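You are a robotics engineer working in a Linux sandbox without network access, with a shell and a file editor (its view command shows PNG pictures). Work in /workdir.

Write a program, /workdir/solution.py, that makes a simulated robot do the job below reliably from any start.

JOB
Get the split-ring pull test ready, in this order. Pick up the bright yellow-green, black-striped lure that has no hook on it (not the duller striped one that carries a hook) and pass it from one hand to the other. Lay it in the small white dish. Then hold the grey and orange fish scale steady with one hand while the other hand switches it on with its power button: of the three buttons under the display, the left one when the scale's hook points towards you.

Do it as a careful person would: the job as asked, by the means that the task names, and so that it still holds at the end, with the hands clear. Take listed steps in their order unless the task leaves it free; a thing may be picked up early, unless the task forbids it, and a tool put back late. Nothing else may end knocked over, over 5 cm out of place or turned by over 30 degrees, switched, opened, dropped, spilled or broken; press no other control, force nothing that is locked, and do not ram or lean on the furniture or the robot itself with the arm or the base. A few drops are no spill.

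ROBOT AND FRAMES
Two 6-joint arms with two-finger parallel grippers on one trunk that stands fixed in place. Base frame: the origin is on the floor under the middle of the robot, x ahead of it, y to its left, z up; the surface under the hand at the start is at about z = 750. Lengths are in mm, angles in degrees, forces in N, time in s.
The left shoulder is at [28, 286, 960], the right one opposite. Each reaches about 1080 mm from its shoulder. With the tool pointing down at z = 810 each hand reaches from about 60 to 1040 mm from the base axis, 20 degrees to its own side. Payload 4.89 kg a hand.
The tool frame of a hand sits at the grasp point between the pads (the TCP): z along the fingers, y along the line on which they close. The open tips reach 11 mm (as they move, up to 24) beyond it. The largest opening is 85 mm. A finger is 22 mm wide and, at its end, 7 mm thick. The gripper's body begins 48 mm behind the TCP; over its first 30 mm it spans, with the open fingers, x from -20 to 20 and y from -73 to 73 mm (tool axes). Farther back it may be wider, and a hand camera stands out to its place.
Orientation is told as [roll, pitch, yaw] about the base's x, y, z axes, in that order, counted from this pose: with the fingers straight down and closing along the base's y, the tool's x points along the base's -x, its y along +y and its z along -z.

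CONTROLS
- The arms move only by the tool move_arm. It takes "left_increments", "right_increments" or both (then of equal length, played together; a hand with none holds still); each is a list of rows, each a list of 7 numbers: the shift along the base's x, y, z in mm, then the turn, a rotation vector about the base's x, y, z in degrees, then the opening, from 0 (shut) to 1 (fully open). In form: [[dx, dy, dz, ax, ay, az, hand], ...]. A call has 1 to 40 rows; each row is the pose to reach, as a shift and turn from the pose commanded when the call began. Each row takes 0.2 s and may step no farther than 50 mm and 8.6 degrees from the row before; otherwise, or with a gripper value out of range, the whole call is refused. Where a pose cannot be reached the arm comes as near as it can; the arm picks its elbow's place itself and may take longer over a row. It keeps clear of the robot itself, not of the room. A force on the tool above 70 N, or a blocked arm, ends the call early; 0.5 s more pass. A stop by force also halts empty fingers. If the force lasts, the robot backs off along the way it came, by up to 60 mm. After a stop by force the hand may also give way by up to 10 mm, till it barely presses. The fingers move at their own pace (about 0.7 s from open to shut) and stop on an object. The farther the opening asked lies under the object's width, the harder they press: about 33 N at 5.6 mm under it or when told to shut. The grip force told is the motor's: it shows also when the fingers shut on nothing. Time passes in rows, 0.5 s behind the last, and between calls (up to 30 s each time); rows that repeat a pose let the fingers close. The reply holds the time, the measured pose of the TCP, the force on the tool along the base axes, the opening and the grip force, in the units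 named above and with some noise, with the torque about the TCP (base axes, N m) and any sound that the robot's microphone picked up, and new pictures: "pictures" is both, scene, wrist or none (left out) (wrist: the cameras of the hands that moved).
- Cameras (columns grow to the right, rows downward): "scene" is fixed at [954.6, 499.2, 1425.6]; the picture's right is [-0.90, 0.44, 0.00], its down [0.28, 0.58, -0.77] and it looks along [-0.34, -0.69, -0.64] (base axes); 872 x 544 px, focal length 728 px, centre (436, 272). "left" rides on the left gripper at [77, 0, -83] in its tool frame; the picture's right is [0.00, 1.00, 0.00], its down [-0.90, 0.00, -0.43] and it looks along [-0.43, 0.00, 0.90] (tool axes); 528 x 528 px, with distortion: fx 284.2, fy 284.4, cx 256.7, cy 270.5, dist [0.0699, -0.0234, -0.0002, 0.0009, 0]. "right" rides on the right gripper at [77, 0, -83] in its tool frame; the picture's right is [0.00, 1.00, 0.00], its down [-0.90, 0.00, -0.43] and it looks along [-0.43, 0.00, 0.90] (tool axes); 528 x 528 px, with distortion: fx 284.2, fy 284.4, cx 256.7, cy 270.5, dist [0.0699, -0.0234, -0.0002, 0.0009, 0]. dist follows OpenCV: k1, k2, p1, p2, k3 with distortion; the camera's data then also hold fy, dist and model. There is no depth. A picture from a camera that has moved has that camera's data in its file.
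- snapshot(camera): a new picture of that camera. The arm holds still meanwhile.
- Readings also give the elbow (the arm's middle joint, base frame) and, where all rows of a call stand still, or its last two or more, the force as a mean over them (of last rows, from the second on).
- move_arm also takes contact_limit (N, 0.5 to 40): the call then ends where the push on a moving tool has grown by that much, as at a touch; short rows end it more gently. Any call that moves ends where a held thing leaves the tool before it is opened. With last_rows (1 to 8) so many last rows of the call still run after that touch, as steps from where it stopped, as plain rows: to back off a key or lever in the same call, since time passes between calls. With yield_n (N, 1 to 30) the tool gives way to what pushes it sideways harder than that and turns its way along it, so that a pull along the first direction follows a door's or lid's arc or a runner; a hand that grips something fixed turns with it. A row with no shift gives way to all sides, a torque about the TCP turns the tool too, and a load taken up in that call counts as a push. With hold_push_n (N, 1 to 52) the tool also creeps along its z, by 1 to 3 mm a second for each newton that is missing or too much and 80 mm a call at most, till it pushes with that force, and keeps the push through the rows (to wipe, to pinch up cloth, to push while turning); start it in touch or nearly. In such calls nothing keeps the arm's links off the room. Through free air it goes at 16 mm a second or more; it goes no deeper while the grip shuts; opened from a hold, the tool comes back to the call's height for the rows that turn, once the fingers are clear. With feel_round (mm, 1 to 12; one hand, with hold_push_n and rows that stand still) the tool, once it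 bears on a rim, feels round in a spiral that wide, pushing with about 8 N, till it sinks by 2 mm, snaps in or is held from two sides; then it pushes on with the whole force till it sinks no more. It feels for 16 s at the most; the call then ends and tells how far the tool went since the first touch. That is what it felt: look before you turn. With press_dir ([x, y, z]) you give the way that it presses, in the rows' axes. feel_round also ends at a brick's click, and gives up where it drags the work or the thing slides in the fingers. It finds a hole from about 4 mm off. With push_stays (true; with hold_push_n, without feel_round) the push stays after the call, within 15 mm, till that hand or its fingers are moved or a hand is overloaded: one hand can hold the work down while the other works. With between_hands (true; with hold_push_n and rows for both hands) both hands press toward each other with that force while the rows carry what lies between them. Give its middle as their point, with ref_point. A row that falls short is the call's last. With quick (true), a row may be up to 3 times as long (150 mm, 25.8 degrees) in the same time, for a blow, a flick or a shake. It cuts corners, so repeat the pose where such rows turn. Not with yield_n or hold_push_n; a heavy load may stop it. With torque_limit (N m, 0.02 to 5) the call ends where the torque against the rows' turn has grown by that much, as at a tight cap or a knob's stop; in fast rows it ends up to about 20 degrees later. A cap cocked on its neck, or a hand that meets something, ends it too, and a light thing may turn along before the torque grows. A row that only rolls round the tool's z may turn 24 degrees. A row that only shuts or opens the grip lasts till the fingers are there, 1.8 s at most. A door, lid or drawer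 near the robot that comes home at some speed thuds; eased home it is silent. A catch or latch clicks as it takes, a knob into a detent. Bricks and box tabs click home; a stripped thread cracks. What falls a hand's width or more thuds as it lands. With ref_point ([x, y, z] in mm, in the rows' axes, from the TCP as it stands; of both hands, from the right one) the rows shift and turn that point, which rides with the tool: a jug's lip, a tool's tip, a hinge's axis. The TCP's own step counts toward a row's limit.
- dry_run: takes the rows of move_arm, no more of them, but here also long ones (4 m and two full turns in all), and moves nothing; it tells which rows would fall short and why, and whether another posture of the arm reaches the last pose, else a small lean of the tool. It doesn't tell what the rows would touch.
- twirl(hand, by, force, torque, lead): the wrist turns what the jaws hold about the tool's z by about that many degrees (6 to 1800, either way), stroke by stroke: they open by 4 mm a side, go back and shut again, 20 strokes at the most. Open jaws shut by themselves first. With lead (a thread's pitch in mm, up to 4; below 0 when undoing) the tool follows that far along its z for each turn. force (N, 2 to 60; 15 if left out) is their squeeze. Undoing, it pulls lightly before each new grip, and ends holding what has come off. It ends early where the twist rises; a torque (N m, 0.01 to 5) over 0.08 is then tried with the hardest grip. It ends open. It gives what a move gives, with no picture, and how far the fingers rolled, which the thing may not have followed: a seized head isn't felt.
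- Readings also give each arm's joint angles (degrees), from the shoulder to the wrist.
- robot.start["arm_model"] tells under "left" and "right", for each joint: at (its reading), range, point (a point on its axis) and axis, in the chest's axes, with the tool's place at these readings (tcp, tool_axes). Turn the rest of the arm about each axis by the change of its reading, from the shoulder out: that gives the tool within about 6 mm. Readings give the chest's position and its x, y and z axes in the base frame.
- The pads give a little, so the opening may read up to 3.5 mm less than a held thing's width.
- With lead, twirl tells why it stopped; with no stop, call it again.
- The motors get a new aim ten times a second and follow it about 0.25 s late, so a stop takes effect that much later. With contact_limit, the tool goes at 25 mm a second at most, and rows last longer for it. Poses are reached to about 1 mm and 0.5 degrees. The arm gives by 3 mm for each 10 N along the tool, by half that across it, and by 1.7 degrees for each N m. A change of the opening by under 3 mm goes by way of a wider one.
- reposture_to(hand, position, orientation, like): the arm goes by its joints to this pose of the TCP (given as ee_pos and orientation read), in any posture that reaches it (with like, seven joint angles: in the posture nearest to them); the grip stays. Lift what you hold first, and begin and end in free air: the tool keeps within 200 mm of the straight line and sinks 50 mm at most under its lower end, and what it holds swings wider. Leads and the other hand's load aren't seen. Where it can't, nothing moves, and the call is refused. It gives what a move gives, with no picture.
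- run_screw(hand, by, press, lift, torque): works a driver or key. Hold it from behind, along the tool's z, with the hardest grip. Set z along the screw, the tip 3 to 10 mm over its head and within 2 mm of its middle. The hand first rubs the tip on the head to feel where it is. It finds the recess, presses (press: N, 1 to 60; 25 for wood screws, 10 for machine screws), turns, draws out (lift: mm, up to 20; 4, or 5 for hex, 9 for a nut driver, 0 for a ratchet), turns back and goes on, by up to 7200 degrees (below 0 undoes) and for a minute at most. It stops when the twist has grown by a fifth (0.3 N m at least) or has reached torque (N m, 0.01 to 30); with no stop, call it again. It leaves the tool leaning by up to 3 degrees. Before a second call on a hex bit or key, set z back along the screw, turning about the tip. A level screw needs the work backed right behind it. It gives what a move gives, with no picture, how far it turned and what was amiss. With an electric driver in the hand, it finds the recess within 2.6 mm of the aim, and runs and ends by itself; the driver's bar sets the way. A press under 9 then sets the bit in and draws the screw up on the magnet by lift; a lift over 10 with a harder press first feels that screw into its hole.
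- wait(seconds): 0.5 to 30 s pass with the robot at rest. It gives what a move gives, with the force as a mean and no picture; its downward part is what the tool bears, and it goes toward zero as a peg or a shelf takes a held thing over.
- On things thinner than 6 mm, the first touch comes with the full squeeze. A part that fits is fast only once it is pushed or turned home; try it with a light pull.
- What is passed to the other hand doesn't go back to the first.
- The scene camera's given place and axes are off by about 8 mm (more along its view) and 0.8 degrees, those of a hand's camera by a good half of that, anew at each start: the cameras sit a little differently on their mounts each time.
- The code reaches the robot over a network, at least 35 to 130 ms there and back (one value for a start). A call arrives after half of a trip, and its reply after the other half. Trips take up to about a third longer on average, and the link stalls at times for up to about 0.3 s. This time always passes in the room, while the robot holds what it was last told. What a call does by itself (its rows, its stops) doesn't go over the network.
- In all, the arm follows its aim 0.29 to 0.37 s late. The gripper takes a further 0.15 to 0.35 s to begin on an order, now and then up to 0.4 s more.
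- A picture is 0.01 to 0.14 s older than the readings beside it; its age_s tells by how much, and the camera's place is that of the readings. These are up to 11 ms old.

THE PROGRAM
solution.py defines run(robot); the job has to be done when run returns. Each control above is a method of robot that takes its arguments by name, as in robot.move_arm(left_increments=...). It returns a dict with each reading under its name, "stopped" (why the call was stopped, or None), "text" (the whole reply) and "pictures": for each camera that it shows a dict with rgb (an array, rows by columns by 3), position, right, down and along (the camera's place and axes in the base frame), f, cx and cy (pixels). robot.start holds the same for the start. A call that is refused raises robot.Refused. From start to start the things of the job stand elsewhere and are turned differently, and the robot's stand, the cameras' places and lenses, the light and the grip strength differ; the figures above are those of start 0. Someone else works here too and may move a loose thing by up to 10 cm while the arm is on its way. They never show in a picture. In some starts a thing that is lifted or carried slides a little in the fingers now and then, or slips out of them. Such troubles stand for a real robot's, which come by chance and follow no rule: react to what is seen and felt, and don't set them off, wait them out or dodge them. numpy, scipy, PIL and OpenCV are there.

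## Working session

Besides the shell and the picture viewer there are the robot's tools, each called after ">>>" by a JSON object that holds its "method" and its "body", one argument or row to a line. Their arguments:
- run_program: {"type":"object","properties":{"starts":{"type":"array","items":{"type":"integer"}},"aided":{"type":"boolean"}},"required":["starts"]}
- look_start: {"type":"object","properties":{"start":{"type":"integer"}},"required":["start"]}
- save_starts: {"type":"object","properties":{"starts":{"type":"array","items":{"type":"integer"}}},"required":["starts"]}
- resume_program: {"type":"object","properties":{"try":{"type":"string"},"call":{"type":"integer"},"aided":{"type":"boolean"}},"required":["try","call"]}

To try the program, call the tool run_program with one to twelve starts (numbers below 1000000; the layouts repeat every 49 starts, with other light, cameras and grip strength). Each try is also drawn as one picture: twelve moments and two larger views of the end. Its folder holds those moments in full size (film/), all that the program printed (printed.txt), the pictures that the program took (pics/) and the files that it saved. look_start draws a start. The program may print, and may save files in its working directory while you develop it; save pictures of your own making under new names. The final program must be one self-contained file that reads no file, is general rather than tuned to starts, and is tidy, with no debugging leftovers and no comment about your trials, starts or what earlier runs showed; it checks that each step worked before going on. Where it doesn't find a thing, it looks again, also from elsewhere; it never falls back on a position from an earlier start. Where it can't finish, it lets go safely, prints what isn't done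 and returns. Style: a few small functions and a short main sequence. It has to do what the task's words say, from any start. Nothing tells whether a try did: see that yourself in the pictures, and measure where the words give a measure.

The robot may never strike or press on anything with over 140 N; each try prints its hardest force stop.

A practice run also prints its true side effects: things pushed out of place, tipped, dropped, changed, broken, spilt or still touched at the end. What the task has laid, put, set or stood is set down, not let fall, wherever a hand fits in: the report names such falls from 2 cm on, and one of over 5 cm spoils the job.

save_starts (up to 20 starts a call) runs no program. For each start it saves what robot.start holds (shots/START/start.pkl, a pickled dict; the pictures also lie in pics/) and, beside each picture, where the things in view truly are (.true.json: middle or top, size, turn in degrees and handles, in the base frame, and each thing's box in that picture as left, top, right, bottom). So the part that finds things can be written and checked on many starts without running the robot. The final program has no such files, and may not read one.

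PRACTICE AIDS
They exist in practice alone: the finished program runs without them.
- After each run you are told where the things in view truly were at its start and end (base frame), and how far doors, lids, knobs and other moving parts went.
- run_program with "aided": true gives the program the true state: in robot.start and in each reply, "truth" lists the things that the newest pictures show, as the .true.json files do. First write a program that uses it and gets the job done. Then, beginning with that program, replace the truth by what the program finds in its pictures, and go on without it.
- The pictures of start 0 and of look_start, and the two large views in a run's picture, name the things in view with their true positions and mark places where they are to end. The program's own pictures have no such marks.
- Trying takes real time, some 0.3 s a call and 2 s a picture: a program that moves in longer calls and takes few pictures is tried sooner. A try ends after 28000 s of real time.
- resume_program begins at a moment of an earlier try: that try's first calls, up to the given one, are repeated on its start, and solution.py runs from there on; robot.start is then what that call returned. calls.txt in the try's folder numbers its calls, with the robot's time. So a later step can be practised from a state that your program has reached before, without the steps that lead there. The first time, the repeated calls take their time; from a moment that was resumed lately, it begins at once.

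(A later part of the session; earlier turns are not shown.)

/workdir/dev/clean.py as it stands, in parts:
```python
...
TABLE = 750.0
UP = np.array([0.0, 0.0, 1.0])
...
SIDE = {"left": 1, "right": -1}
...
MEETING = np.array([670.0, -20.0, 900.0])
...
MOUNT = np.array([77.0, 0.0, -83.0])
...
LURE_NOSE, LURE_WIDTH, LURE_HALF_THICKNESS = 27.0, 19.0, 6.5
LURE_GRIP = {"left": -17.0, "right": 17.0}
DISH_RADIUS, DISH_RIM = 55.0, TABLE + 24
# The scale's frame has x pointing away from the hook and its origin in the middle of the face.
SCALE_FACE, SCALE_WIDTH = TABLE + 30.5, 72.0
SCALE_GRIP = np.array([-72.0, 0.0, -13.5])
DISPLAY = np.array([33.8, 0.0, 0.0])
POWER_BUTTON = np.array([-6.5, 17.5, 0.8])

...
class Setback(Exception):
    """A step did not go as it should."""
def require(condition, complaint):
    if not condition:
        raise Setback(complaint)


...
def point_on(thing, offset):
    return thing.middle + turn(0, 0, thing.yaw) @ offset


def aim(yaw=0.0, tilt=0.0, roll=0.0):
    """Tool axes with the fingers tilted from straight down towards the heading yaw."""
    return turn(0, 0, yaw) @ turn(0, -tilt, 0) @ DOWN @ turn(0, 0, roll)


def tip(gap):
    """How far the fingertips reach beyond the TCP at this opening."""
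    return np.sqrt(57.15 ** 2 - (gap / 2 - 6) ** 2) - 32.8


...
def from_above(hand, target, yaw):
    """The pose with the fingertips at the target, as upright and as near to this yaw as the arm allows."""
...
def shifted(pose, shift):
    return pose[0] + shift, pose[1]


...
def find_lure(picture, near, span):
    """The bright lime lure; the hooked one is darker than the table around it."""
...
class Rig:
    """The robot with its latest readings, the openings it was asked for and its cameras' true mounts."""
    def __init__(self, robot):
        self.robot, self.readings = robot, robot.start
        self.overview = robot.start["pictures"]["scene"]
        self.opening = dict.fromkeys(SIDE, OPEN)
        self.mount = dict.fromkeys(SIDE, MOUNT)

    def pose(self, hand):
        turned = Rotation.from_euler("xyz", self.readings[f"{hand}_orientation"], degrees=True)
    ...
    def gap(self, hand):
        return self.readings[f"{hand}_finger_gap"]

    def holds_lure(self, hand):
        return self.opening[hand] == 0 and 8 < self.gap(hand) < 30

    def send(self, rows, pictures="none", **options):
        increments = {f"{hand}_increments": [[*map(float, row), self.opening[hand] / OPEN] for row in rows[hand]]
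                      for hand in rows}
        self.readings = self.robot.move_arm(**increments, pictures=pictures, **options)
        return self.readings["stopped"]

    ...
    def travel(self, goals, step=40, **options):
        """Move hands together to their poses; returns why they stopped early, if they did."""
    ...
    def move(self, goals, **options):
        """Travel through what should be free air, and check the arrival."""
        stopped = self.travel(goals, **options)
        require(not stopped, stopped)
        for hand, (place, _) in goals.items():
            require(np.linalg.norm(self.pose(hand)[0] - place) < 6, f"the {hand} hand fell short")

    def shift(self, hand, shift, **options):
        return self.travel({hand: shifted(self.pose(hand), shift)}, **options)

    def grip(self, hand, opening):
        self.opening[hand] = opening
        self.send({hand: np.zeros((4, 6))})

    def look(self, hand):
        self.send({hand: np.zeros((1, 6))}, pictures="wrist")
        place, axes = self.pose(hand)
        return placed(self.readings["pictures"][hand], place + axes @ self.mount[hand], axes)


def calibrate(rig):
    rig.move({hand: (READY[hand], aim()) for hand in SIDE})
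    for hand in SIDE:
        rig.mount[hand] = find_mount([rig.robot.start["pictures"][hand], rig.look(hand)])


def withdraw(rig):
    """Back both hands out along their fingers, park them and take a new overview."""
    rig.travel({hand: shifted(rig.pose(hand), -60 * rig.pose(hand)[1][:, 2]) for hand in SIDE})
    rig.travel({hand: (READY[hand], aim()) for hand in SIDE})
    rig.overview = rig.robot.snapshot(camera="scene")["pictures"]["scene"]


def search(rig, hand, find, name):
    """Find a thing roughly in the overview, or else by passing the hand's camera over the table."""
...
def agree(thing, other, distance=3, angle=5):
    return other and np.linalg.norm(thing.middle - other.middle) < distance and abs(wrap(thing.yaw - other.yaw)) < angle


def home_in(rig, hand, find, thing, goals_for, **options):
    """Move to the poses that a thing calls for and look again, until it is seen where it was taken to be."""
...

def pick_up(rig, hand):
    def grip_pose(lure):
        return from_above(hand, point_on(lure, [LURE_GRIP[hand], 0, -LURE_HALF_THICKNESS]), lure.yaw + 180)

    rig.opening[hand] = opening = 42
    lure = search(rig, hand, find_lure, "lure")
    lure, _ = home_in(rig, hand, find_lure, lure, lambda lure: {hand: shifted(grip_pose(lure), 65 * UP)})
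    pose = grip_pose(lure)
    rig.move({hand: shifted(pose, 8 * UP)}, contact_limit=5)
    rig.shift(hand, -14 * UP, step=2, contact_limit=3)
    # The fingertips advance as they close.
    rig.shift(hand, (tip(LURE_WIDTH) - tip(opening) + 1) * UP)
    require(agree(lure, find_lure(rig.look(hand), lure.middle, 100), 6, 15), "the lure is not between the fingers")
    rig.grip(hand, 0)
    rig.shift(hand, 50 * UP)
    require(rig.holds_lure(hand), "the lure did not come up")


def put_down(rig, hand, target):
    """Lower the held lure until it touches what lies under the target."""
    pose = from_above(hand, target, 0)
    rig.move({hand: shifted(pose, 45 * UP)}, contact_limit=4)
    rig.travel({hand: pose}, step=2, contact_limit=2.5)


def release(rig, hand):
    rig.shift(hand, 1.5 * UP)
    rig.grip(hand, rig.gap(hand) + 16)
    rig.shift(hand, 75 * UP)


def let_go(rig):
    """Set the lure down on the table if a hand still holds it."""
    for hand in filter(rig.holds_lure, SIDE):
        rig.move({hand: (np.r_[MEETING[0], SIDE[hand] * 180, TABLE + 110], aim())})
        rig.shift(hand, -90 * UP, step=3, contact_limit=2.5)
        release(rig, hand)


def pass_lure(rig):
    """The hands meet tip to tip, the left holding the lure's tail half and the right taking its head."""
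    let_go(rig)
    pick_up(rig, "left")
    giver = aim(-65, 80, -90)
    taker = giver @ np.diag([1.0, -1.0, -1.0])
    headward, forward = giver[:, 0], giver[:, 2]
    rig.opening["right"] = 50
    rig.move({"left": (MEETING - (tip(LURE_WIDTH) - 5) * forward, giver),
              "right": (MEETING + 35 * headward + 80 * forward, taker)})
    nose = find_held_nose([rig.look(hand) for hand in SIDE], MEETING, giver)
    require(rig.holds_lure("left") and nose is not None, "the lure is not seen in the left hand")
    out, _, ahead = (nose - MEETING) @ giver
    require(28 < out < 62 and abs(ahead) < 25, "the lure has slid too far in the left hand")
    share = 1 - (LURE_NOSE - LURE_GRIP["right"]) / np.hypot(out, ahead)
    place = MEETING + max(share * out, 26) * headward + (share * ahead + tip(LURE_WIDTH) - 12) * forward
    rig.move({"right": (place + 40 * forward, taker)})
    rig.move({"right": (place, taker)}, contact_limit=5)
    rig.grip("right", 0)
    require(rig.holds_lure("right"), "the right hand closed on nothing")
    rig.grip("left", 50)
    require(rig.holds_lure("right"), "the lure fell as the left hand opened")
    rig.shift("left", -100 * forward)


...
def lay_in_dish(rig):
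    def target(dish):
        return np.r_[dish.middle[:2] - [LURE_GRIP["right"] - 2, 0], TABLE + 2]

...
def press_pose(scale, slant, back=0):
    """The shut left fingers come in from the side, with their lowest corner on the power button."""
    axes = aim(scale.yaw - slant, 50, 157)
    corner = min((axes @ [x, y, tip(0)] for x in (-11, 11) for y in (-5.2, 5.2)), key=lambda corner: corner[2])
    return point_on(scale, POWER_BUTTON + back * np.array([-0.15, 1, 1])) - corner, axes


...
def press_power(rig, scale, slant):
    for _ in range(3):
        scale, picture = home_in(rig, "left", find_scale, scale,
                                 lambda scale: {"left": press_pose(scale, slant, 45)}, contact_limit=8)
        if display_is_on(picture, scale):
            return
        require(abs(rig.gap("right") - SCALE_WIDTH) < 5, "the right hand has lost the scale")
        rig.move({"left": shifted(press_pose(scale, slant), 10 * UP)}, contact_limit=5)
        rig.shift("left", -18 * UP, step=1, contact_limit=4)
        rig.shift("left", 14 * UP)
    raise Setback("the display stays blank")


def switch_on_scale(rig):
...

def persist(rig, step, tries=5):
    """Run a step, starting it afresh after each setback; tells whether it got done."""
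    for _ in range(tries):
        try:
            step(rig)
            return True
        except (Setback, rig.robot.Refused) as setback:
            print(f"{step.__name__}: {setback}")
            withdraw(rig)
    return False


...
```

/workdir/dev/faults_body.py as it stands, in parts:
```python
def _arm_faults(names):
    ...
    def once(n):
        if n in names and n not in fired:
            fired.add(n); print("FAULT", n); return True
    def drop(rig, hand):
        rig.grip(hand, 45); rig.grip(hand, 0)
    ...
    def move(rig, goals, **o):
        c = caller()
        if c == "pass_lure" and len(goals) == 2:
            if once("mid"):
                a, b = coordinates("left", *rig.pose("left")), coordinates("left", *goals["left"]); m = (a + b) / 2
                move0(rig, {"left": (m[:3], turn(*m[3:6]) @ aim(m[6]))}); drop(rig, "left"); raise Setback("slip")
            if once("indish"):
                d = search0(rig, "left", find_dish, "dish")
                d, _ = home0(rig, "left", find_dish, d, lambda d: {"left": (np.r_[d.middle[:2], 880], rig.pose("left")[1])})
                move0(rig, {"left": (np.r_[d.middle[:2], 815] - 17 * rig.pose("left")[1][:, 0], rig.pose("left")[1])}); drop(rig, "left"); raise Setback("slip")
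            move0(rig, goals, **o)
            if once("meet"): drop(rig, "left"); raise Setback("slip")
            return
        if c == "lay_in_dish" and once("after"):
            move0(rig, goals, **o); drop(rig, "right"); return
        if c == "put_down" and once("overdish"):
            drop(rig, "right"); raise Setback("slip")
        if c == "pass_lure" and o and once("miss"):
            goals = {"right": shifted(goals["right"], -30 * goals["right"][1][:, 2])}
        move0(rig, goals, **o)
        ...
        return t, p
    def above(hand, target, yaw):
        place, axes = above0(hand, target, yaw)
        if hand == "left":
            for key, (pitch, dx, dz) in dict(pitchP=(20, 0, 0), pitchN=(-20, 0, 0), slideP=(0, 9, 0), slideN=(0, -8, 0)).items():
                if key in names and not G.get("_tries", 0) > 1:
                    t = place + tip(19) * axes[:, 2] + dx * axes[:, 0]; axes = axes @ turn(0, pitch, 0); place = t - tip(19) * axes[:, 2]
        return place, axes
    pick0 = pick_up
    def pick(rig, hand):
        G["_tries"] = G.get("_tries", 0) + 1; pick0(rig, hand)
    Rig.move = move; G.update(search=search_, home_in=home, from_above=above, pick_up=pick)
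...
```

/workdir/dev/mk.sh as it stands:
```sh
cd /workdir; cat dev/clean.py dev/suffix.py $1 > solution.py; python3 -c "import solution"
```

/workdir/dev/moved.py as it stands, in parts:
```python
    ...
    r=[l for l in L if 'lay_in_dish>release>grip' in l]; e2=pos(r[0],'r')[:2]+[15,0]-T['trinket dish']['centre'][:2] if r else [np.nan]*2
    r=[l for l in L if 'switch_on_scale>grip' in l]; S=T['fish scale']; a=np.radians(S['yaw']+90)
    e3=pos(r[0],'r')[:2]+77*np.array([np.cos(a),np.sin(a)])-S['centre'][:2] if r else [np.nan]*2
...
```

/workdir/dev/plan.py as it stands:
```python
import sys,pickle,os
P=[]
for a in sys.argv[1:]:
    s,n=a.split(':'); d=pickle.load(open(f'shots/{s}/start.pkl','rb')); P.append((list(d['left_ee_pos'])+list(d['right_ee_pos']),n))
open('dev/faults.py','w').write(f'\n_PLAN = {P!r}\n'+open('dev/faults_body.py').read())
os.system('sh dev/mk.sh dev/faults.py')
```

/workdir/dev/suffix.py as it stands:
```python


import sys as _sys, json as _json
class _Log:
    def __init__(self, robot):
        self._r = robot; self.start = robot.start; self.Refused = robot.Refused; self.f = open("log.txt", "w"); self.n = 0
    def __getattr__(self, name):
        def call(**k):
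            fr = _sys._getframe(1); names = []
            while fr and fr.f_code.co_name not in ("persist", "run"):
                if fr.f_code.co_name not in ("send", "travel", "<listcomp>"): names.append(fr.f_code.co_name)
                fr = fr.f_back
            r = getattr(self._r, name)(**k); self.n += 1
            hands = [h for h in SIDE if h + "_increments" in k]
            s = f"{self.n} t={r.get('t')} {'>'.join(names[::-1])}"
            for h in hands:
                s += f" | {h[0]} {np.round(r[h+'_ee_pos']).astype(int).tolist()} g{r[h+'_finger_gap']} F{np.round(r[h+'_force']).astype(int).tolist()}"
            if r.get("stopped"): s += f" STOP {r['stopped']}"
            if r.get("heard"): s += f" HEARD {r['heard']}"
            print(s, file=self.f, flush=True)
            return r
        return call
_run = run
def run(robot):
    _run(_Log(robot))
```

View /workdir/dev/v.png

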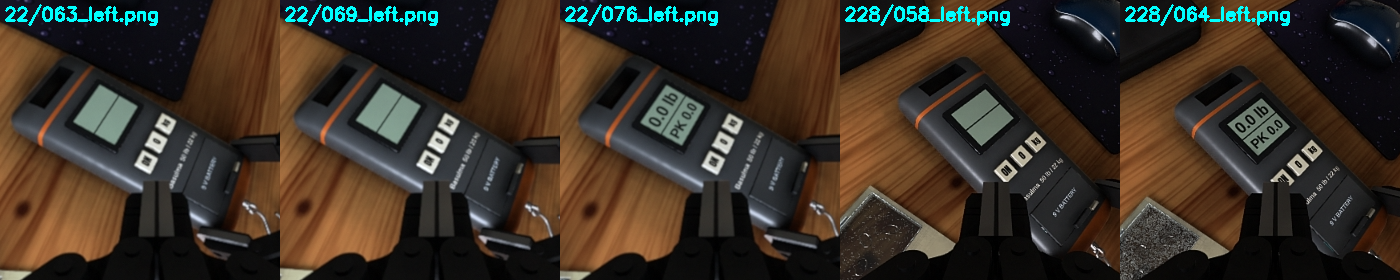

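```bash
cd /workdir; python3 - <<'E'
s=open('dev/clean.py').read()
def rep(a,b):
    global s
    assert s.count(a)==1,(s.count(a),a); s=s.replace(a,b)
rep('''LURE_GRIP = {"left": -17.0, "right": 17.0}
''','''LURE_GRIP = {"left": -17.0, "right": 17.0}
LURE_GAPS = (8, 30)
''')
rep('''SCALE_GRIP = np.array([-72.0, 0.0, -13.5])
''','''SCALE_GRIP = np.array([-72.0, 0.0, -13.5])
SCALE_GAPS = (SCALE_WIDTH - 5, SCALE_WIDTH + 5)
''')
rep('''        self.mount = dict.fromkeys(SIDE, MOUNT)
''','''        self.mount = dict.fromkeys(SIDE, MOUNT)
        self.lure_grip = LURE_GRIP["right"]
''')
rep('''    def holds_lure(self, hand):
        return self.opening[hand] == 0 and 8 < self.gap(hand) < 30
''','''    def holds(self, hand, gaps=LURE_GAPS):
        return self.opening[hand] == 0 and gaps[0] < self.gap(hand) < gaps[1]
''')
s=s.replace('rig.holds_lure','rig.holds')
rep('''    def look(self, hand):''','''    def seize(self, hand, gaps):
        """Shut the hand, and open it again unless it meets something of the right width."""
        opening = self.opening[hand]
        self.grip(hand, 0)
        if not self.holds(hand, gaps):
            self.grip(hand, opening)
            raise Setback(f"the {hand} hand got no hold")

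    def look(self, hand):''')
rep(s[s.index('def pick_up('):s.index('def release(')],'''def pick_up(rig, hand):
    """In the dish, the fingers only get deep enough if they open less and go for the lure's middle."""
    def grip_pose(lure):
        return from_above(hand, point_on(lure, [rig.lure_grip, 0, -LURE_HALF_THICKNESS]), lure.yaw + 180)

    def hover(lure):
        in_dish = lure.middle[2] > TABLE + LURE_HALF_THICKNESS + 1
        rig.opening[hand], rig.lure_grip = (32, 0) if in_dish else (42, LURE_GRIP[hand])
        return {hand: shifted(grip_pose(lure), 65 * UP)}

    lure, _ = home_in(rig, hand, find_lure, search(rig, hand, find_lure, "lure"), hover)
    rig.move({hand: shifted(grip_pose(lure), 8 * UP)}, contact_limit=5)
    rig.shift(hand, -16 * UP, step=2, contact_limit=3)
    # The fingertips advance as they close.
    rig.shift(hand, (tip(LURE_WIDTH) - tip(rig.opening[hand]) + 1) * UP)
    require(agree(lure, find_lure(rig.look(hand), lure.middle, 100), 6, 15), "the lure is not between the fingers")
    rig.seize(hand, LURE_GAPS)
    rig.shift(hand, 50 * UP)
    require(rig.holds(hand), "the lure did not come up")


def put_down(rig, hand, target):
    """Lower the held lure until it touches what lies under the target."""
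    pose = from_above(hand, target, 0)
    if not rig.travel({hand: shifted(pose, 45 * UP)}, contact_limit=4):
        rig.travel({hand: pose}, step=2, contact_limit=2.5)


''')
rep('''        rig.move({hand: (np.r_[MEETING[0], SIDE[hand] * 180, TABLE + 110], aim())})
        rig.shift(hand, -90 * UP, step=3, contact_limit=2.5)
''','''        spot = np.r_[MEETING[0], 180 * SIDE[hand], TABLE - 4]
        rig.move({hand: from_above(hand, spot + 90 * UP, 0)})
        put_down(rig, hand, spot)
''')
rep('''    rig.grip("right", 0)
    require(rig.holds("right"), "the right hand closed on nothing")
''','''    rig.seize("right", LURE_GAPS)
    rig.lure_grip = LURE_GRIP["right"]
''')
rep('''[LURE_GRIP["right"] - 2, 0]''','''[rig.lure_grip - 2, 0]''')
rep('''        require(abs(rig.gap("right") - SCALE_WIDTH) < 5, "the right hand has lost the scale")''','''        require(rig.holds("right", SCALE_GAPS), "the right hand has lost the scale")''')
rep('''        rig.shift("left", -18 * UP, step=1, contact_limit=4)
        rig.shift("left", 14 * UP)
''','''        heights = [*range(-1, -19, -1), -11, -4]
        rig.send({"left": np.outer(heights, [*UP, 0, 0, 0])}, contact_limit=4, last_rows=2)
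''')
rep('''    rig.grip("right", 0)
    try:
        require(abs(rig.gap("right") - SCALE_WIDTH) < 5, "the right hand has no hold on the scale")
''','''    rig.seize("right", SCALE_GAPS)
    try:
''')
rep(s[s.index('def persist('):],'''def stand_clear(rig):
    withdraw(rig)
    if any(map(rig.holds, SIDE)):
        let_go(rig)
        withdraw(rig)


def persist(rig, step, tries=6):
    """Run a step, starting it afresh after each setback; tells whether it got done."""
    for attempt in range(tries):
        try:
            if attempt:
                withdraw(rig)
            step(rig)
            return True
        except (Setback, rig.robot.Refused) as setback:
            print(f"{step.__name__}: {setback}")
    return False


def run(robot):
    rig = Rig(robot)
    steps = [calibrate, pass_lure, lay_in_dish, switch_on_scale, check_dish]
    while steps and persist(rig, steps[0]):
        steps.pop(0)
    persist(rig, stand_clear)
    print("Not done: " + ", ".join(step.__name__.replace("_", " ") for step in steps) if steps else "Done.")
''')
open('dev/clean.py','w').write(s)
E
cat > dev/presstest.py <<'E'

def press_power(rig, scale, slant):
    rng = np.random.default_rng(1); out = {}
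    scale, pic = home_in(rig, "left", find_scale, scale, lambda s: {"left": press_pose(s, slant, 45)}, contact_limit=8)
    for i in range(22):
        off = np.r_[rng.uniform(-2, 2, 2), rng.uniform(0, 1)]
        for name, limit, last, step in (("old", 4, 0, 1), ("last4", 4, 2, 1), ("last6", 6, 2, 1), ("last5fast", 5, 2, 2)):
            rig.move({"left": shifted(press_pose(scale, slant), 8 * UP + off)})
            if last:
                rig.send({"left": np.outer([*range(-step, -19, -step), -11, -4], [*UP, 0, 0, 0])}, contact_limit=limit, last_rows=2)
                h = str(rig.readings.get("heard")).count("click")
            else:
                rig.shift("left", -18 * UP, step=1, contact_limit=4); h = str(rig.readings.get("heard")).count("click")
                rig.shift("left", 14 * UP); h += str(rig.readings.get("heard")).count("click")
            out[name] = out.get(name, "") + str(h)
    print(out, rig.pose("left")[0])
def run(robot):
    rig = Rig(_Log(robot)); calibrate(rig); switch_on_scale(rig)
E
sh dev/mk.sh dev/presstest.py
```

```text
(no output)
```

>>> {"method": "run_program", "body": {
  "starts": [22,228,1000]
}}

```text
start 22: the program crashed; ended at 132 s after 58 calls; force stops 0; side effects: none; picture: runs/014_start22/film.png
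truly, at the start (base frame, mm): lime lure middle [603.0, 48.0, 756.0], turned 59.0 degrees; trinket dish middle [551.0, -241.0, 762.0], turned -169.0 degrees; fish scale middle [935.0, 32.0, 764.0], turned -98.0 degrees; scale power button middle [931.0, 51.0, 780.0], slid to -0.0 (shut 0.0, open 2.0); scale hook middle [813.0, 51.0, 757.0], turned to -0.1 degrees (shut -100.0, open 100.0); treble hook middle [900.0, 246.0, 757.0], turned 170.0 degrees; scale ring middle [839.0, 46.0, 764.0], turned to 15.1 degrees (shut -100.0, open 100.0); load stem middle [849.0, 45.0, 764.0], slid to -0.0 (shut -1.0, open 6.0); battery lid middle [881.0, 40.0, 778.0], turned to -0.0 degrees (shut 0.0, open 120.0)
truly, at the end (base frame, mm): lime lure middle [603.0, 48.0, 756.0], turned 59.0 degrees; fish scale middle [938.0, 32.0, 764.0], turned -98.0 degrees; scale power button middle [934.0, 51.0, 780.0], slid to -0.0 (shut 0.0, open 2.0); scale ring middle [841.0, 46.0, 764.0], turned to 15.1 degrees (shut -100.0, open 100.0); battery lid catch middle [867.0, 28.0, 778.0], turned to -0.0 degrees (shut 0.0, open 30.0); load stem middle [852.0, 45.0, 764.0], slid to 0.0 (shut -1.0, open 6.0); scale hook middle [815.0, 50.0, 757.0], turned to 0.6 degrees (shut -100.0, open 100.0); battery lid middle [884.0, 40.0, 778.0], turned to -0.0 degrees (shut 0.0, open 120.0); split ring middle [922.0, 195.0, 756.0], turned 175.0 degrees; small link pack middle [967.0, 165.0, 754.0], turned -77.0 degrees; treble hook middle [908.0, 196.0, 757.0], turned 175.0 degrees; link pack lid middle [1003.0, 170.0, 760.0], turned to -0.0 degrees (shut 0.0, open 170.0); scale zero button middle [931.0, 33.0, 780.0], slid to -0.0 (shut 0.0, open 2.0); small breakaway link middle [1000.0, 156.0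, 753.0], turned 43.0 degrees; scale unit button middle [929.0, 16.0, 780.0], slid to -0.0 (shut 0.0, open 2.0); small breakaway link middle [1005.0, 171.0, 753.0], turned -7.0 degrees
truly, parts that move: scale power button slides from 0 (shut) to 2 (open) mm: -0 at the start, -0 to 1.5 on the way, -0 at the end; scale hook turns from -100 (shut) to 100 (open) degrees: -0.1 at the start, -1 to 0.6 on the way, 0.6 at the end; scale ring turns from -100 (shut) to 100 (open) degrees: 15.1 at the start, 15.1 to 15.8 on the way, 15.1 at the end; load stem slides from -1 (shut) to 6 (open) mm: -0 at the start, -0 to -0 on the way, 0 at the end; battery lid turns from 0 (shut) to 120 (open) degrees: -0 at the start, -0 to -0 on the way, -0 at the end; scale zero button slides from 0 (shut) to 2 (open) mm: -0 at the start, -0 to -0 on the way, -0 at the end; link pack lid turns from 0 (shut) to 170 (open) degrees: -0 at the start, -0 to -0 on the way, -0 at the end; scale unit button slides from 0 (shut) to 2 (open) mm: -0 at the start, -0 to -0 on the way, -0 at the end
Traceback (most recent call last):
  File "solution.py", line 617, in run
    rig = Rig(_Log(robot)); calibrate(rig); switch_on_scale(rig)
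                                            ~~~~~~~~~~~~~~~^^^^^
  File "solution.py", line 532, in switch_on_scale
    press_power(rig, drawn, slant)
    ~~~~~~~~~~~^^^^^^^^^^^^^^^^^^^
  File "solution.py", line 609, in press_power
    rig.send({"left": np.outer([*range(-step, -19, -step), -11, -4], [*UP, 0, 0, 0])}, contact_limit=limit, last_rows=2)
    ~~~~~~~~^^^^^^^^^^^^^^^^^^^^^^^^^^^^^^^^^^^^^^^^^^^^^^^^^^^^^^^^^^^^^^^^^^^^^^^^^^^^^^^^^^^^^^^^^^^^^^^^^^^^^^^^^^^^
  File "solution.py", line 298, in send
    self.readings = self.robot.move_arm(**increments, pictures=pictures, **options)
                    ~~~~~~~~~~~~~~~~~~~^^^^^^^^^^^^^^^^^^^^^^^^^^^^^^^^^^^^^^^^^^^^
  File "solution.py", line 587, in call
    r = getattr(self._r, name)(**k); self.n += 1
Refused: the controller broke the call off; the robot may have moved

start 228: the program crashed; ended at 135 s after 58 calls; force stops 0; side effects: none; picture: runs/014_start228/film.png
truly, at the start (base frame, mm): lime lure middle [763.0, 188.0, 756.0], turned 124.0 degrees; trinket dish middle [773.0, 33.0, 762.0], turned -135.0 degrees; fish scale middle [1033.0, 11.0, 764.0], turned -88.0 degrees; scale power button middle [1026.0, 29.0, 780.0], slid to -0.0 (shut 0.0, open 2.0); treble hook middle [950.0, 196.0, 757.0], turned 170.0 degrees
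truly, at the end (base frame, mm): trinket dish middle [773.0, 33.0, 762.0], turned -135.0 degrees; fish scale middle [1033.0, 12.0, 764.0], turned -89.0 degrees; scale power button middle [1027.0, 29.0, 780.0], slid to -0.0 (shut 0.0, open 2.0); scale ring middle [936.0, 10.0, 764.0], turned to 15.2 degrees (shut -100.0, open 100.0); battery lid catch middle [964.0, -4.0, 778.0], turned to -0.0 degrees (shut 0.0, open 30.0); load stem middle [946.0, 10.0, 764.0], slid to -0.0 (shut -1.0, open 6.0); scale hook middle [909.0, 8.0, 756.0], turned to 6.4 degrees (shut -100.0, open 100.0); battery lid middle [979.0, 11.0, 778.0], turned to -0.0 degrees (shut 0.0, open 120.0); link pack lid middle [1053.0, 120.0, 760.0], turned to -0.0 degrees (shut 0.0, open 170.0); small link pack middle [1017.0, 115.0, 754.0], turned -77.0 degrees; small breakaway link middle [1050.0, 106.0, 753.0], turned 43.0 degrees; small breakaway link middle [1044.0, 132.0, 753.0], turned -57.0 degrees; split ring middle [972.0, 145.0, 756.0], turned 175.0 degrees; small breakaway link middle [1055.0, 121.0, 753.0], turned -7.0 degrees; link pack catch middle [1071.0, 125.0, 756.0], turned to -0.0 degrees (shut 0.0, open 30.0); treble hook middle [958.0, 146.0, 757.0], turned 175.0 degrees
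truly, parts that move: scale power button slides from 0 (shut) to 2 (open) mm: -0 at the start, -0 to 1.4 on the way, -0 at the end; load stem slides from -1 (shut) to 6 (open) mm: -0 at the start, -0 to -0 on the way, -0 at the end; scale hook turns from -100 (shut) to 100 (open) degrees: -0.1 at the start, -0.1 to 7.7 on the way, 6.4 at the end; battery lid turns from 0 (shut) to 120 (open) degrees: -0 at the start, -0 to -0 on the way, -0 at the end; link pack lid turns from 0 (shut) to 170 (open) degrees: -0 at the start, -0 to -0 on the way, -0 at the end; scale zero button slides from 0 (shut) to 2 (open) mm: -0 at the start, -0 to -0 on the way, -0 at the end; scale unit button slides from 0 (shut) to 2 (open) mm: -0 at the start, -0 to -0 on the way, -0 at the end; scale ring turns from -100 (shut) to 100 (open) degrees: 15.1 at the start, 15.1 to 15.2 on the way, 15.2 at the end
Traceback (most recent call last):
  File "solution.py", line 617, in run
    rig = Rig(_Log(robot)); calibrate(rig); switch_on_scale(rig)
                                            ~~~~~~~~~~~~~~~^^^^^
  File "solution.py", line 532, in switch_on_scale
    press_power(rig, drawn, slant)
    ~~~~~~~~~~~^^^^^^^^^^^^^^^^^^^
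  File "solution.py", line 609, in press_power
    rig.send({"left": np.outer([*range(-step, -19, -step), -11, -4], [*UP, 0, 0, 0])}, contact_limit=limit, last_rows=2)
    ~~~~~~~~^^^^^^^^^^^^^^^^^^^^^^^^^^^^^^^^^^^^^^^^^^^^^^^^^^^^^^^^^^^^^^^^^^^^^^^^^^^^^^^^^^^^^^^^^^^^^^^^^^^^^^^^^^^^
  File "solution.py", line 298, in send
    self.readings = self.robot.move_arm(**increments, pictures=pictures, **options)
                    ~~~~~~~~~~~~~~~~~~~^^^^^^^^^^^^^^^^^^^^^^^^^^^^^^^^^^^^^^^^^^^^
  File "solution.py", line 587, in call
    r = getattr(self._r, name)(**k); self.n += 1
Refused: the controller broke the call off; the robot may have moved

start 1000: the program crashed; ended at 138 s after 58 calls; force stops 0; side effects: none; picture: runs/014_start1000/film.png
truly, at the start (base frame, mm): lime lure middle [696.0, 141.0, 756.0], turned 107.0 degrees; trinket dish middle [650.0, -184.0, 762.0], turned 169.0 degrees; fish scale middle [905.0, 15.0, 764.0], turned -91.0 degrees; scale power button middle [899.0, 32.0, 780.0], slid to -0.0 (shut 0.0, open 2.0); treble hook middle [850.0, 246.0, 757.0], turned 170.0 degrees; treble hook middle [858.0, 196.0, 757.0], turned 175.0 degrees; shad lure middle [884.0, 231.0, 757.0], turned -99.0 degrees; scale hook middle [781.0, 17.0, 757.0], turned to -0.1 degrees (shut -100.0, open 100.0); battery lid middle [850.0, 15.0, 778.0], turned to -0.0 degrees (shut 0.0, open 120.0); scale unit button middle [898.0, -3.0, 780.0], slid to -0.0 (shut 0.0, open 2.0); scale zero button middle [898.0, 15.0, 780.0], slid to -0.0 (shut 0.0, open 2.0); mouse pad middle [959.0, -145.0, 751.0], turned -91.0 degrees; small link pack middle [917.0, 165.0, 754.0], turned -77.0 degrees; computer mouse middle [978.0, -123.0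, 771.0], turned -80.0 degrees
truly, at the end (base frame, mm): lime lure middle [696.0, 141.0, 756.0], turned 107.0 degrees; trinket dish middle [650.0, -184.0, 762.0], turned 169.0 degrees; fish scale middle [906.0, 14.0, 764.0], turned -91.0 degrees; scale power button middle [900.0, 32.0, 780.0], slid to -0.0 (shut 0.0, open 2.0); scale ring middle [809.0, 16.0, 764.0], turned to 15.1 degrees (shut -100.0, open 100.0); battery lid catch middle [837.0, 1.0, 778.0], turned to -0.0 degrees (shut 0.0, open 30.0); load stem middle [819.0, 16.0, 764.0], slid to -0.0 (shut -1.0, open 6.0); scale hook middle [782.0, 17.0, 757.0], turned to 0.5 degrees (shut -100.0, open 100.0); battery lid middle [852.0, 15.0, 778.0], turned to -0.0 degrees (shut 0.0, open 120.0); scale zero button middle [900.0, 15.0, 780.0], slid to -0.0 (shut 0.0, open 2.0); small link pack middle [917.0, 165.0, 754.0], turned -77.0 degrees; scale unit button middle [899.0, -3.0, 780.0], slid to -0.0 (shut 0.0, open 2.0); link pack lid middle [953.0, 170.0, 760.0], turned to -0.0 degrees (shut 0.0, open 170.0); split ring middle [872.0, 195.0, 756.0], turned 175.0 degrees; treble hook middle [858.0, 196.0, 757.0], turned 175.0 degrees; link pack catch middle [971.0, 175.0, 756.0], turned to -0.0 degrees (shut 0.0, open 30.0)
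truly, parts that move: scale power button slides from 0 (shut) to 2 (open) mm: -0 at the start, -0 to 1.4 on the way, -0 at the end; scale hook turns from -100 (shut) to 100 (open) degrees: -0.1 at the start, -0.1 to 1.8 on the way, 0.5 at the end; battery lid turns from 0 (shut) to 120 (open) degrees: -0 at the start, -0 to -0 on the way, -0 at the end; scale unit button slides from 0 (shut) to 2 (open) mm: -0 at the start, -0 to -0 on the way, -0 at the end; scale zero button slides from 0 (shut) to 2 (open) mm: -0 at the start, -0 to -0 on the way, -0 at the end; link pack lid turns from 0 (shut) to 170 (open) degrees: -0 at the start, -0 to -0 on the way, -0 at the end; battery lid catch turns from 0 (shut) to 30 (open) degrees: -0 at the start, -0 to -0 on the way, -0 at the end; scale ring turns from -100 (shut) to 100 (open) degrees: 15.1 at the start, 15.1 to 15.2 on the way, 15.1 at the end
Traceback (most recent call last):
  File "solution.py", line 617, in run
    rig = Rig(_Log(robot)); calibrate(rig); switch_on_scale(rig)
                                            ~~~~~~~~~~~~~~~^^^^^
  File "solution.py", line 532, in switch_on_scale
    press_power(rig, drawn, slant)
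    ~~~~~~~~~~~^^^^^^^^^^^^^^^^^^^
  File "solution.py", line 609, in press_power
    rig.send({"left": np.outer([*range(-step, -19, -step), -11, -4], [*UP, 0, 0, 0])}, contact_limit=limit, last_rows=2)
    ~~~~~~~~^^^^^^^^^^^^^^^^^^^^^^^^^^^^^^^^^^^^^^^^^^^^^^^^^^^^^^^^^^^^^^^^^^^^^^^^^^^^^^^^^^^^^^^^^^^^^^^^^^^^^^^^^^^^
  File "solution.py", line 298, in send
    self.readings = self.robot.move_arm(**increments, pictures=pictures, **options)
                    ~~~~~~~~~~~~~~~~~~~^^^^^^^^^^^^^^^^^^^^^^^^^^^^^^^^^^^^^^^^^^^^
  File "solution.py", line 587, in call
    r = getattr(self._r, name)(**k); self.n += 1
Refused: the controller broke the call off; the robot may have moved
```

```bash
cd /workdir; sed 's/STOP stopped in row/STOP/; s/(left hand): the force on the tool changed by as much as was asked//; s/; the commanded pose now lies on the row.s line, as far along as the tool got//; s/switch_on_scale>//' runs/014_start22/log.txt | sed -n '12,60p' | cut -c1-170; tail -6 runs/014_start22/calls.txt
```

```text
12 t=31.2 press_power>home_in>move | l [930, 108, 850] g0.0 F[0, 1, 1]
13 t=32.0 press_power>home_in>look | l [930, 108, 850] g0.0 F[1, 0, 0]
14 t=33.8 press_power>move | l [931, 60, 815] g0.0 F[1, -1, 0]
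15 t=38.0 press_power>shift | l [932, 62, 804] g0.0 F[1, 0, 3] STOP 18  HEARD click
16 t=38.9 press_power>shift | l [931, 61, 817] g0.0 F[0, 0, 0]
17 t=39.7 press_power>move | l [931, 63, 816] g0.0 F[0, 0, 0]
18 t=44.0 press_power | l [932, 63, 817] g0.0 F[-1, 0, 0] HEARD click
19 t=44.8 press_power>move | l [931, 62, 814] g0.0 F[0, 0, 0]
20 t=49.7 press_power | l [932, 62, 818] g0.0 F[1, 0, 0] HEARD click
21 t=50.5 press_power>move | l [931, 62, 814] g0.0 F[0, 0, 0]
22 t=53.8 press_power | l [930, 63, 817] g0.0 F[0, -1, 0] HEARD click
23 t=54.6 press_power>move | l [934, 60, 815] g0.0 F[0, 0, 0]
24 t=58.3 press_power>shift | l [933, 60, 804] g0.0 F[0, 0, 2] STOP 16  HEARD click
25 t=59.2 press_power>shift | l [934, 61, 817] g0.0 F[0, 1, 0]
26 t=60.0 press_power>move | l [933, 59, 815] g0.0 F[-1, -1, 0]
27 t=64.8 press_power | l [930, 58, 818] g0.0 F[1, 0, 0] HEARD click
28 t=65.6 press_power>move | l [934, 60, 815] g0.0 F[-1, 0, 0]
29 t=70.7 press_power | l [935, 61, 817] g0.0 F[0, 0, 1] HEARD click
30 t=71.6 press_power>move | l [932, 60, 815] g0.0 F[-1, 0, 0]
31 t=74.9 press_power | l [934, 59, 817] g0.0 F[1, 0, 1] HEARD click
32 t=75.8 press_power>move | l [932, 61, 815] g0.0 F[0, -1, 0]
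33 t=79.7 press_power>shift | l [931, 61, 804] g0.0 F[0, 0, 2] STOP 17  HEARD click
34 t=80.5 press_power>shift | l [930, 61, 817] g0.0 F[0, 1, 0]
35 t=81.4 press_power>move | l [932, 60, 814] g0.0 F[0, 0, 1]
36 t=86.0 press_power | l [933, 62, 818] g0.0 F[0, 0, 0] HEARD click
37 t=86.9 press_power>move | l [932, 60, 814] g0.0 F[-1, 0, 1]
38 t=91.8 press_power | l [932, 59, 818] g0.0 F[0, 0, 0] HEARD click
39 t=92.7 press_power>move | l [932, 60, 815] g0.0 F[1, 1, 0]
40 t=95.8 press_power | l [932, 60, 818] g0.0 F[0, 0, 1] HEARD click
41 t=96.7 press_power>move | l [929, 61, 815] g0.0 F[0, 1, 0]
42 t=100.5 press_power>shift | l [928, 62, 804] g0.0 F[0, 0, 2] STOP 16  HEARD click
43 t=101.3 press_power>shift | l [929, 62, 816] g0.0 F[-1, 0, -1]
44 t=102.2 press_power>move | l [929, 61, 816] g0.0 F[1, 0, 0]
45 t=106.8 press_power | l [929, 59, 819] g0.0 F[0, 0, 0] HEARD click
46 t=107.7 press_power>move | l [929, 63, 813] g0.0 F[0, 0, 0]
47 t=112.4 press_power | l [930, 64, 817] g0.0 F[0, 0, 1] HEARD click
48 t=113.3 press_power>move | l [929, 62, 815] g0.0 F[0, -1, -1]
49 t=116.8 press_power | l [930, 62, 816] g0.0 F[0, 0, 1] HEARD click
50 t=117.6 press_power>move | l [930, 62, 814] g0.0 F[0, 0, 0]
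51 t=121.3 press_power>shift | l [928, 61, 804] g0.0 F[0, 0, 2] STOP 15  HEARD click
52 t=122.1 press_power>shift | l [928, 61, 818] g0.0 F[0, 0, 0]
53 t=123.0 press_power>move | l [930, 61, 815] g0.0 F[0, 0, -1]
54 t=128.2 switch_on_scale | l [931, 136, 863] g0.0 F[0, 0, 0]
55 t=129.1 switch_on_scale | r [858, 43, 775] g72.0 F[0, 1, 0]
56 t=130.9 grip | r [857, 44, 776] g84.8 F[0, -1, 1]
57 t=132.2 switch_on_scale | r [817, 50, 845] g84.8 F[0, 0, 0]
52 122.1 s move_arm
53 123.0 s move_arm
54 128.2 s move_arm
55 129.1 s move_arm
56 130.9 s move_arm
57 132.2 s move_arm
```

```bash
cd /workdir; python3 - <<'E'
s=open('dev/clean.py').read()
def rep(a,b):
    global s
    assert s.count(a)==1,(s.count(a),a); s=s.replace(a,b)
rep('''        self.readings = self.robot.move_arm(**increments, pictures=pictures, **options)
''','''        try:
            self.readings = self.robot.move_arm(**increments, pictures=pictures, **options)
        except self.robot.Refused:
            self.readings = self.robot.wait(seconds=0.5)
            raise
''')
open('dev/clean.py','w').write(s)
E
cat > dev/presstest.py <<'E'

def press_power(rig, scale, slant):
    rng = np.random.default_rng(2); out = {}; n = 0; bad = []
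    scale, pic = home_in(rig, "left", find_scale, scale, lambda s: {"left": press_pose(s, slant, 45)}, contact_limit=8)
    for i in range(45):
        off = np.r_[rng.uniform(-2, 2, 2), rng.uniform(0, 1)]
        for name, limit, last, step in (("last4", 4, 2, 1), ("old", 4, 0, 1)):
            n += 1
            try:
                rig.move({"left": shifted(press_pose(scale, slant), 8 * UP + off)})
                if last:
                    rig.send({"left": np.outer([*range(-step, -19, -step), -11, -4], [*UP, 0, 0, 0])}, contact_limit=limit, last_rows=2)
                    h = str(rig.readings.get("heard")).count("click")
                else:
                    rig.shift("left", -18 * UP, step=1, contact_limit=4); h = str(rig.readings.get("heard")).count("click")
                    rig.shift("left", 14 * UP); h += str(rig.readings.get("heard")).count("click")
            except rig.robot.Refused as e:
                h = "R"; bad.append(n)
            out[name] = out.get(name, "") + str(h)
        if len(bad) > 5: break
    print(out, bad)
def run(robot):
    rig = Rig(_Log(robot)); calibrate(rig); switch_on_scale(rig)
E
sh dev/mk.sh dev/presstest.py
```

```text
(no output)
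```

>>> {"method": "run_program", "body": {
  "starts": [22,228]
}}

```text
start 22: the program ran to its end; ended at 531 s after 245 calls; force stops 0; side effects: none; picture: runs/015_start22/film.png
truly, at the start (base frame, mm): lime lure middle [603.0, 48.0, 756.0], turned 59.0 degrees; trinket dish middle [551.0, -241.0, 762.0], turned -169.0 degrees; fish scale middle [935.0, 32.0, 764.0], turned -98.0 degrees; scale power button middle [931.0, 51.0, 780.0], slid to -0.0 (shut 0.0, open 2.0); scale hook middle [813.0, 51.0, 757.0], turned to -0.1 degrees (shut -100.0, open 100.0); treble hook middle [900.0, 246.0, 757.0], turned 170.0 degrees; scale ring middle [839.0, 46.0, 764.0], turned to 15.1 degrees (shut -100.0, open 100.0); load stem middle [849.0, 45.0, 764.0], slid to -0.0 (shut -1.0, open 6.0); battery lid middle [881.0, 40.0, 778.0], turned to -0.0 degrees (shut 0.0, open 120.0)
truly, at the end (base frame, mm): lime lure middle [603.0, 48.0, 756.0], turned 59.0 degrees; trinket dish middle [551.0, -241.0, 762.0], turned -169.0 degrees; fish scale middle [936.0, 33.0, 764.0], turned -98.0 degrees; scale power button middle [932.0, 51.0, 780.0], slid to -0.0 (shut 0.0, open 2.0); scale ring middle [839.0, 47.0, 764.0], turned to 15.1 degrees (shut -100.0, open 100.0); battery lid catch middle [865.0, 28.0, 778.0], turned to -0.0 degrees (shut 0.0, open 30.0); load stem middle [850.0, 45.0, 764.0], slid to 0.0 (shut -1.0, open 6.0); scale hook middle [813.0, 49.0, 756.0], turned to 5.7 degrees (shut -100.0, open 100.0); battery lid middle [882.0, 41.0, 778.0], turned to -0.0 degrees (shut 0.0, open 120.0); scale zero button middle [929.0, 34.0, 780.0], slid to -0.0 (shut 0.0, open 2.0); scale unit button middle [927.0, 16.0, 780.0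], slid to -0.0 (shut 0.0, open 2.0); split ring middle [922.0, 195.0, 756.0], turned 175.0 degrees; small link pack middle [967.0, 165.0, 754.0], turned -77.0 degrees; treble hook middle [908.0, 196.0, 757.0], turned 175.0 degrees; link pack lid middle [1003.0, 170.0, 760.0], turned to -0.0 degrees (shut 0.0, open 170.0); small breakaway link middle [1000.0, 156.0, 753.0], turned 43.0 degrees
truly, parts that move: scale power button slides from 0 (shut) to 2 (open) mm: -0 at the start, -0 to 1.5 on the way, -0 at the end; scale hook turns from -100 (shut) to 100 (open) degrees: -0.1 at the start, -0.1 to 5.7 on the way, 5.7 at the end; scale ring turns from -100 (shut) to 100 (open) degrees: 15.1 at the start, 15 to 15.4 on the way, 15.1 at the end; load stem slides from -1 (shut) to 6 (open) mm: -0 at the start, -0 to -0 on the way, 0 at the end; battery lid turns from 0 (shut) to 120 (open) degrees: -0 at the start, -0 to -0 on the way, -0 at the end; scale zero button slides from 0 (shut) to 2 (open) mm: -0 at the start, -0 to -0 on the way, -0 at the end; link pack lid turns from 0 (shut) to 170 (open) degrees: -0 at the start, -0 to -0 on the way, -0 at the end; scale unit button slides from 0 (shut) to 2 (open) mm: -0 at the start, -0 to -0 on the way, -0 at the end
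{'last4': '111111111111R111111111111R111111111111R111111', 'old': '111111111111111111111111111111111111111111111'} [25, 51, 77]

start 228: the program ran to its end; ended at 547 s after 245 calls; force stops 0; side effects: none; picture: runs/015_start228/film.png
truly, at the start (base frame, mm): lime lure middle [763.0, 188.0, 756.0], turned 124.0 degrees; trinket dish middle [773.0, 33.0, 762.0], turned -135.0 degrees; fish scale middle [1033.0, 11.0, 764.0], turned -88.0 degrees; scale power button middle [1026.0, 29.0, 780.0], slid to -0.0 (shut 0.0, open 2.0); treble hook middle [950.0, 196.0, 757.0], turned 170.0 degrees
truly, at the end (base frame, mm): trinket dish middle [773.0, 33.0, 762.0], turned -135.0 degrees; fish scale middle [1034.0, 12.0, 764.0], turned -89.0 degrees; scale power button middle [1027.0, 29.0, 780.0], slid to -0.0 (shut 0.0, open 2.0); scale ring middle [937.0, 10.0, 764.0], turned to 15.5 degrees (shut -100.0, open 100.0); battery lid catch middle [965.0, -4.0, 778.0], turned to -0.0 degrees (shut 0.0, open 30.0); load stem middle [947.0, 10.0, 764.0], slid to -0.0 (shut -1.0, open 6.0); scale hook middle [911.0, 4.0, 756.0], turned to 14.3 degrees (shut -100.0, open 100.0); battery lid middle [980.0, 11.0, 778.0], turned to -0.0 degrees (shut 0.0, open 120.0); link pack lid middle [1053.0, 120.0, 760.0], turned to -0.0 degrees (shut 0.0, open 170.0); small link pack middle [1017.0, 115.0, 754.0], turned -77.0 degrees; small breakaway link middle [1050.0, 106.0, 753.0], turned 43.0 degrees; small breakaway link middle [1044.0, 132.0, 753.0], turned -57.0 degrees; split ring middle [972.0, 145.0, 756.0], turned 175.0 degrees; small breakaway link middle [1055.0, 121.0, 753.0], turned -7.0 degrees; scale zero button middle [1028.0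, 11.0, 780.0], slid to -0.0 (shut 0.0, open 2.0); scale unit button middle [1028.0, -6.0, 780.0], slid to -0.0 (shut 0.0, open 2.0)
truly, parts that move: scale power button slides from 0 (shut) to 2 (open) mm: -0 at the start, -0 to 1.5 on the way, -0 at the end; load stem slides from -1 (shut) to 6 (open) mm: -0 at the start, -0 to -0 on the way, -0 at the end; scale hook turns from -100 (shut) to 100 (open) degrees: -0.1 at the start, -0.1 to 15.5 on the way, 14.3 at the end; battery lid turns from 0 (shut) to 120 (open) degrees: -0 at the start, -0 to -0 on the way, -0 at the end; link pack lid turns from 0 (shut) to 170 (open) degrees: -0 at the start, -0 to -0 on the way, -0 at the end; scale zero button slides from 0 (shut) to 2 (open) mm: -0 at the start, -0 to -0 on the way, -0 at the end; scale unit button slides from 0 (shut) to 2 (open) mm: -0 at the start, -0 to -0 on the way, -0 at the end; scale ring turns from -100 (shut) to 100 (open) degrees: 15.1 at the start, 15.1 to 15.7 on the way, 15.5 at the end
{'last4': '111111111111R111111111111R111111111111R111121', 'old': '111121111111111111111111111111111111111111111'} [25, 51, 77]
```

```bash
cd /workdir; python3 - <<'E'
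s=open('dev/clean.py').read()
def rep(a,b):
    global s
    assert s.count(a)==1,(s.count(a),a); s=s.replace(a,b)
rep('''        heights = [*range(-1, -19, -1), -11, -4]
        rig.send({"left": np.outer(heights, [*UP, 0, 0, 0])}, contact_limit=4, last_rows=2)
''','''        rig.shift("left", -18 * UP, step=1, contact_limit=4)
        rig.shift("left", 14 * UP)
''')
open('dev/clean.py','w').write(s)
s=open('dev/faults_body.py').read()
rep('''        if c == "put_down" and once("overdish"):
            drop(rig, "right"); raise Setback("slip")
''','')
rep('''    pick0 = pick_up
''','''    put0 = put_down
    def put(rig, hand, target):
        for key, off in dict(overdish=[0, 0, 0], rim=[0, 62, -20], beside=[0, -72, -50], front=[-75, 0, -20]).items():
            if hand == "right" and once(key):
                rig.shift(hand, np.array(off) * [1, 1, 0]); rig.shift(hand, np.array(off) * UP); drop(rig, "right"); raise Setback("slip")
        put0(rig, hand, target)
    G["put_down"] = put
    pick0 = pick_up
''')
open('dev/faults_body.py','w').write(s)
E
python3 dev/plan.py 1:overdish 12:indish 3:rim 20:beside 24:front
```

```text
(no output)
```

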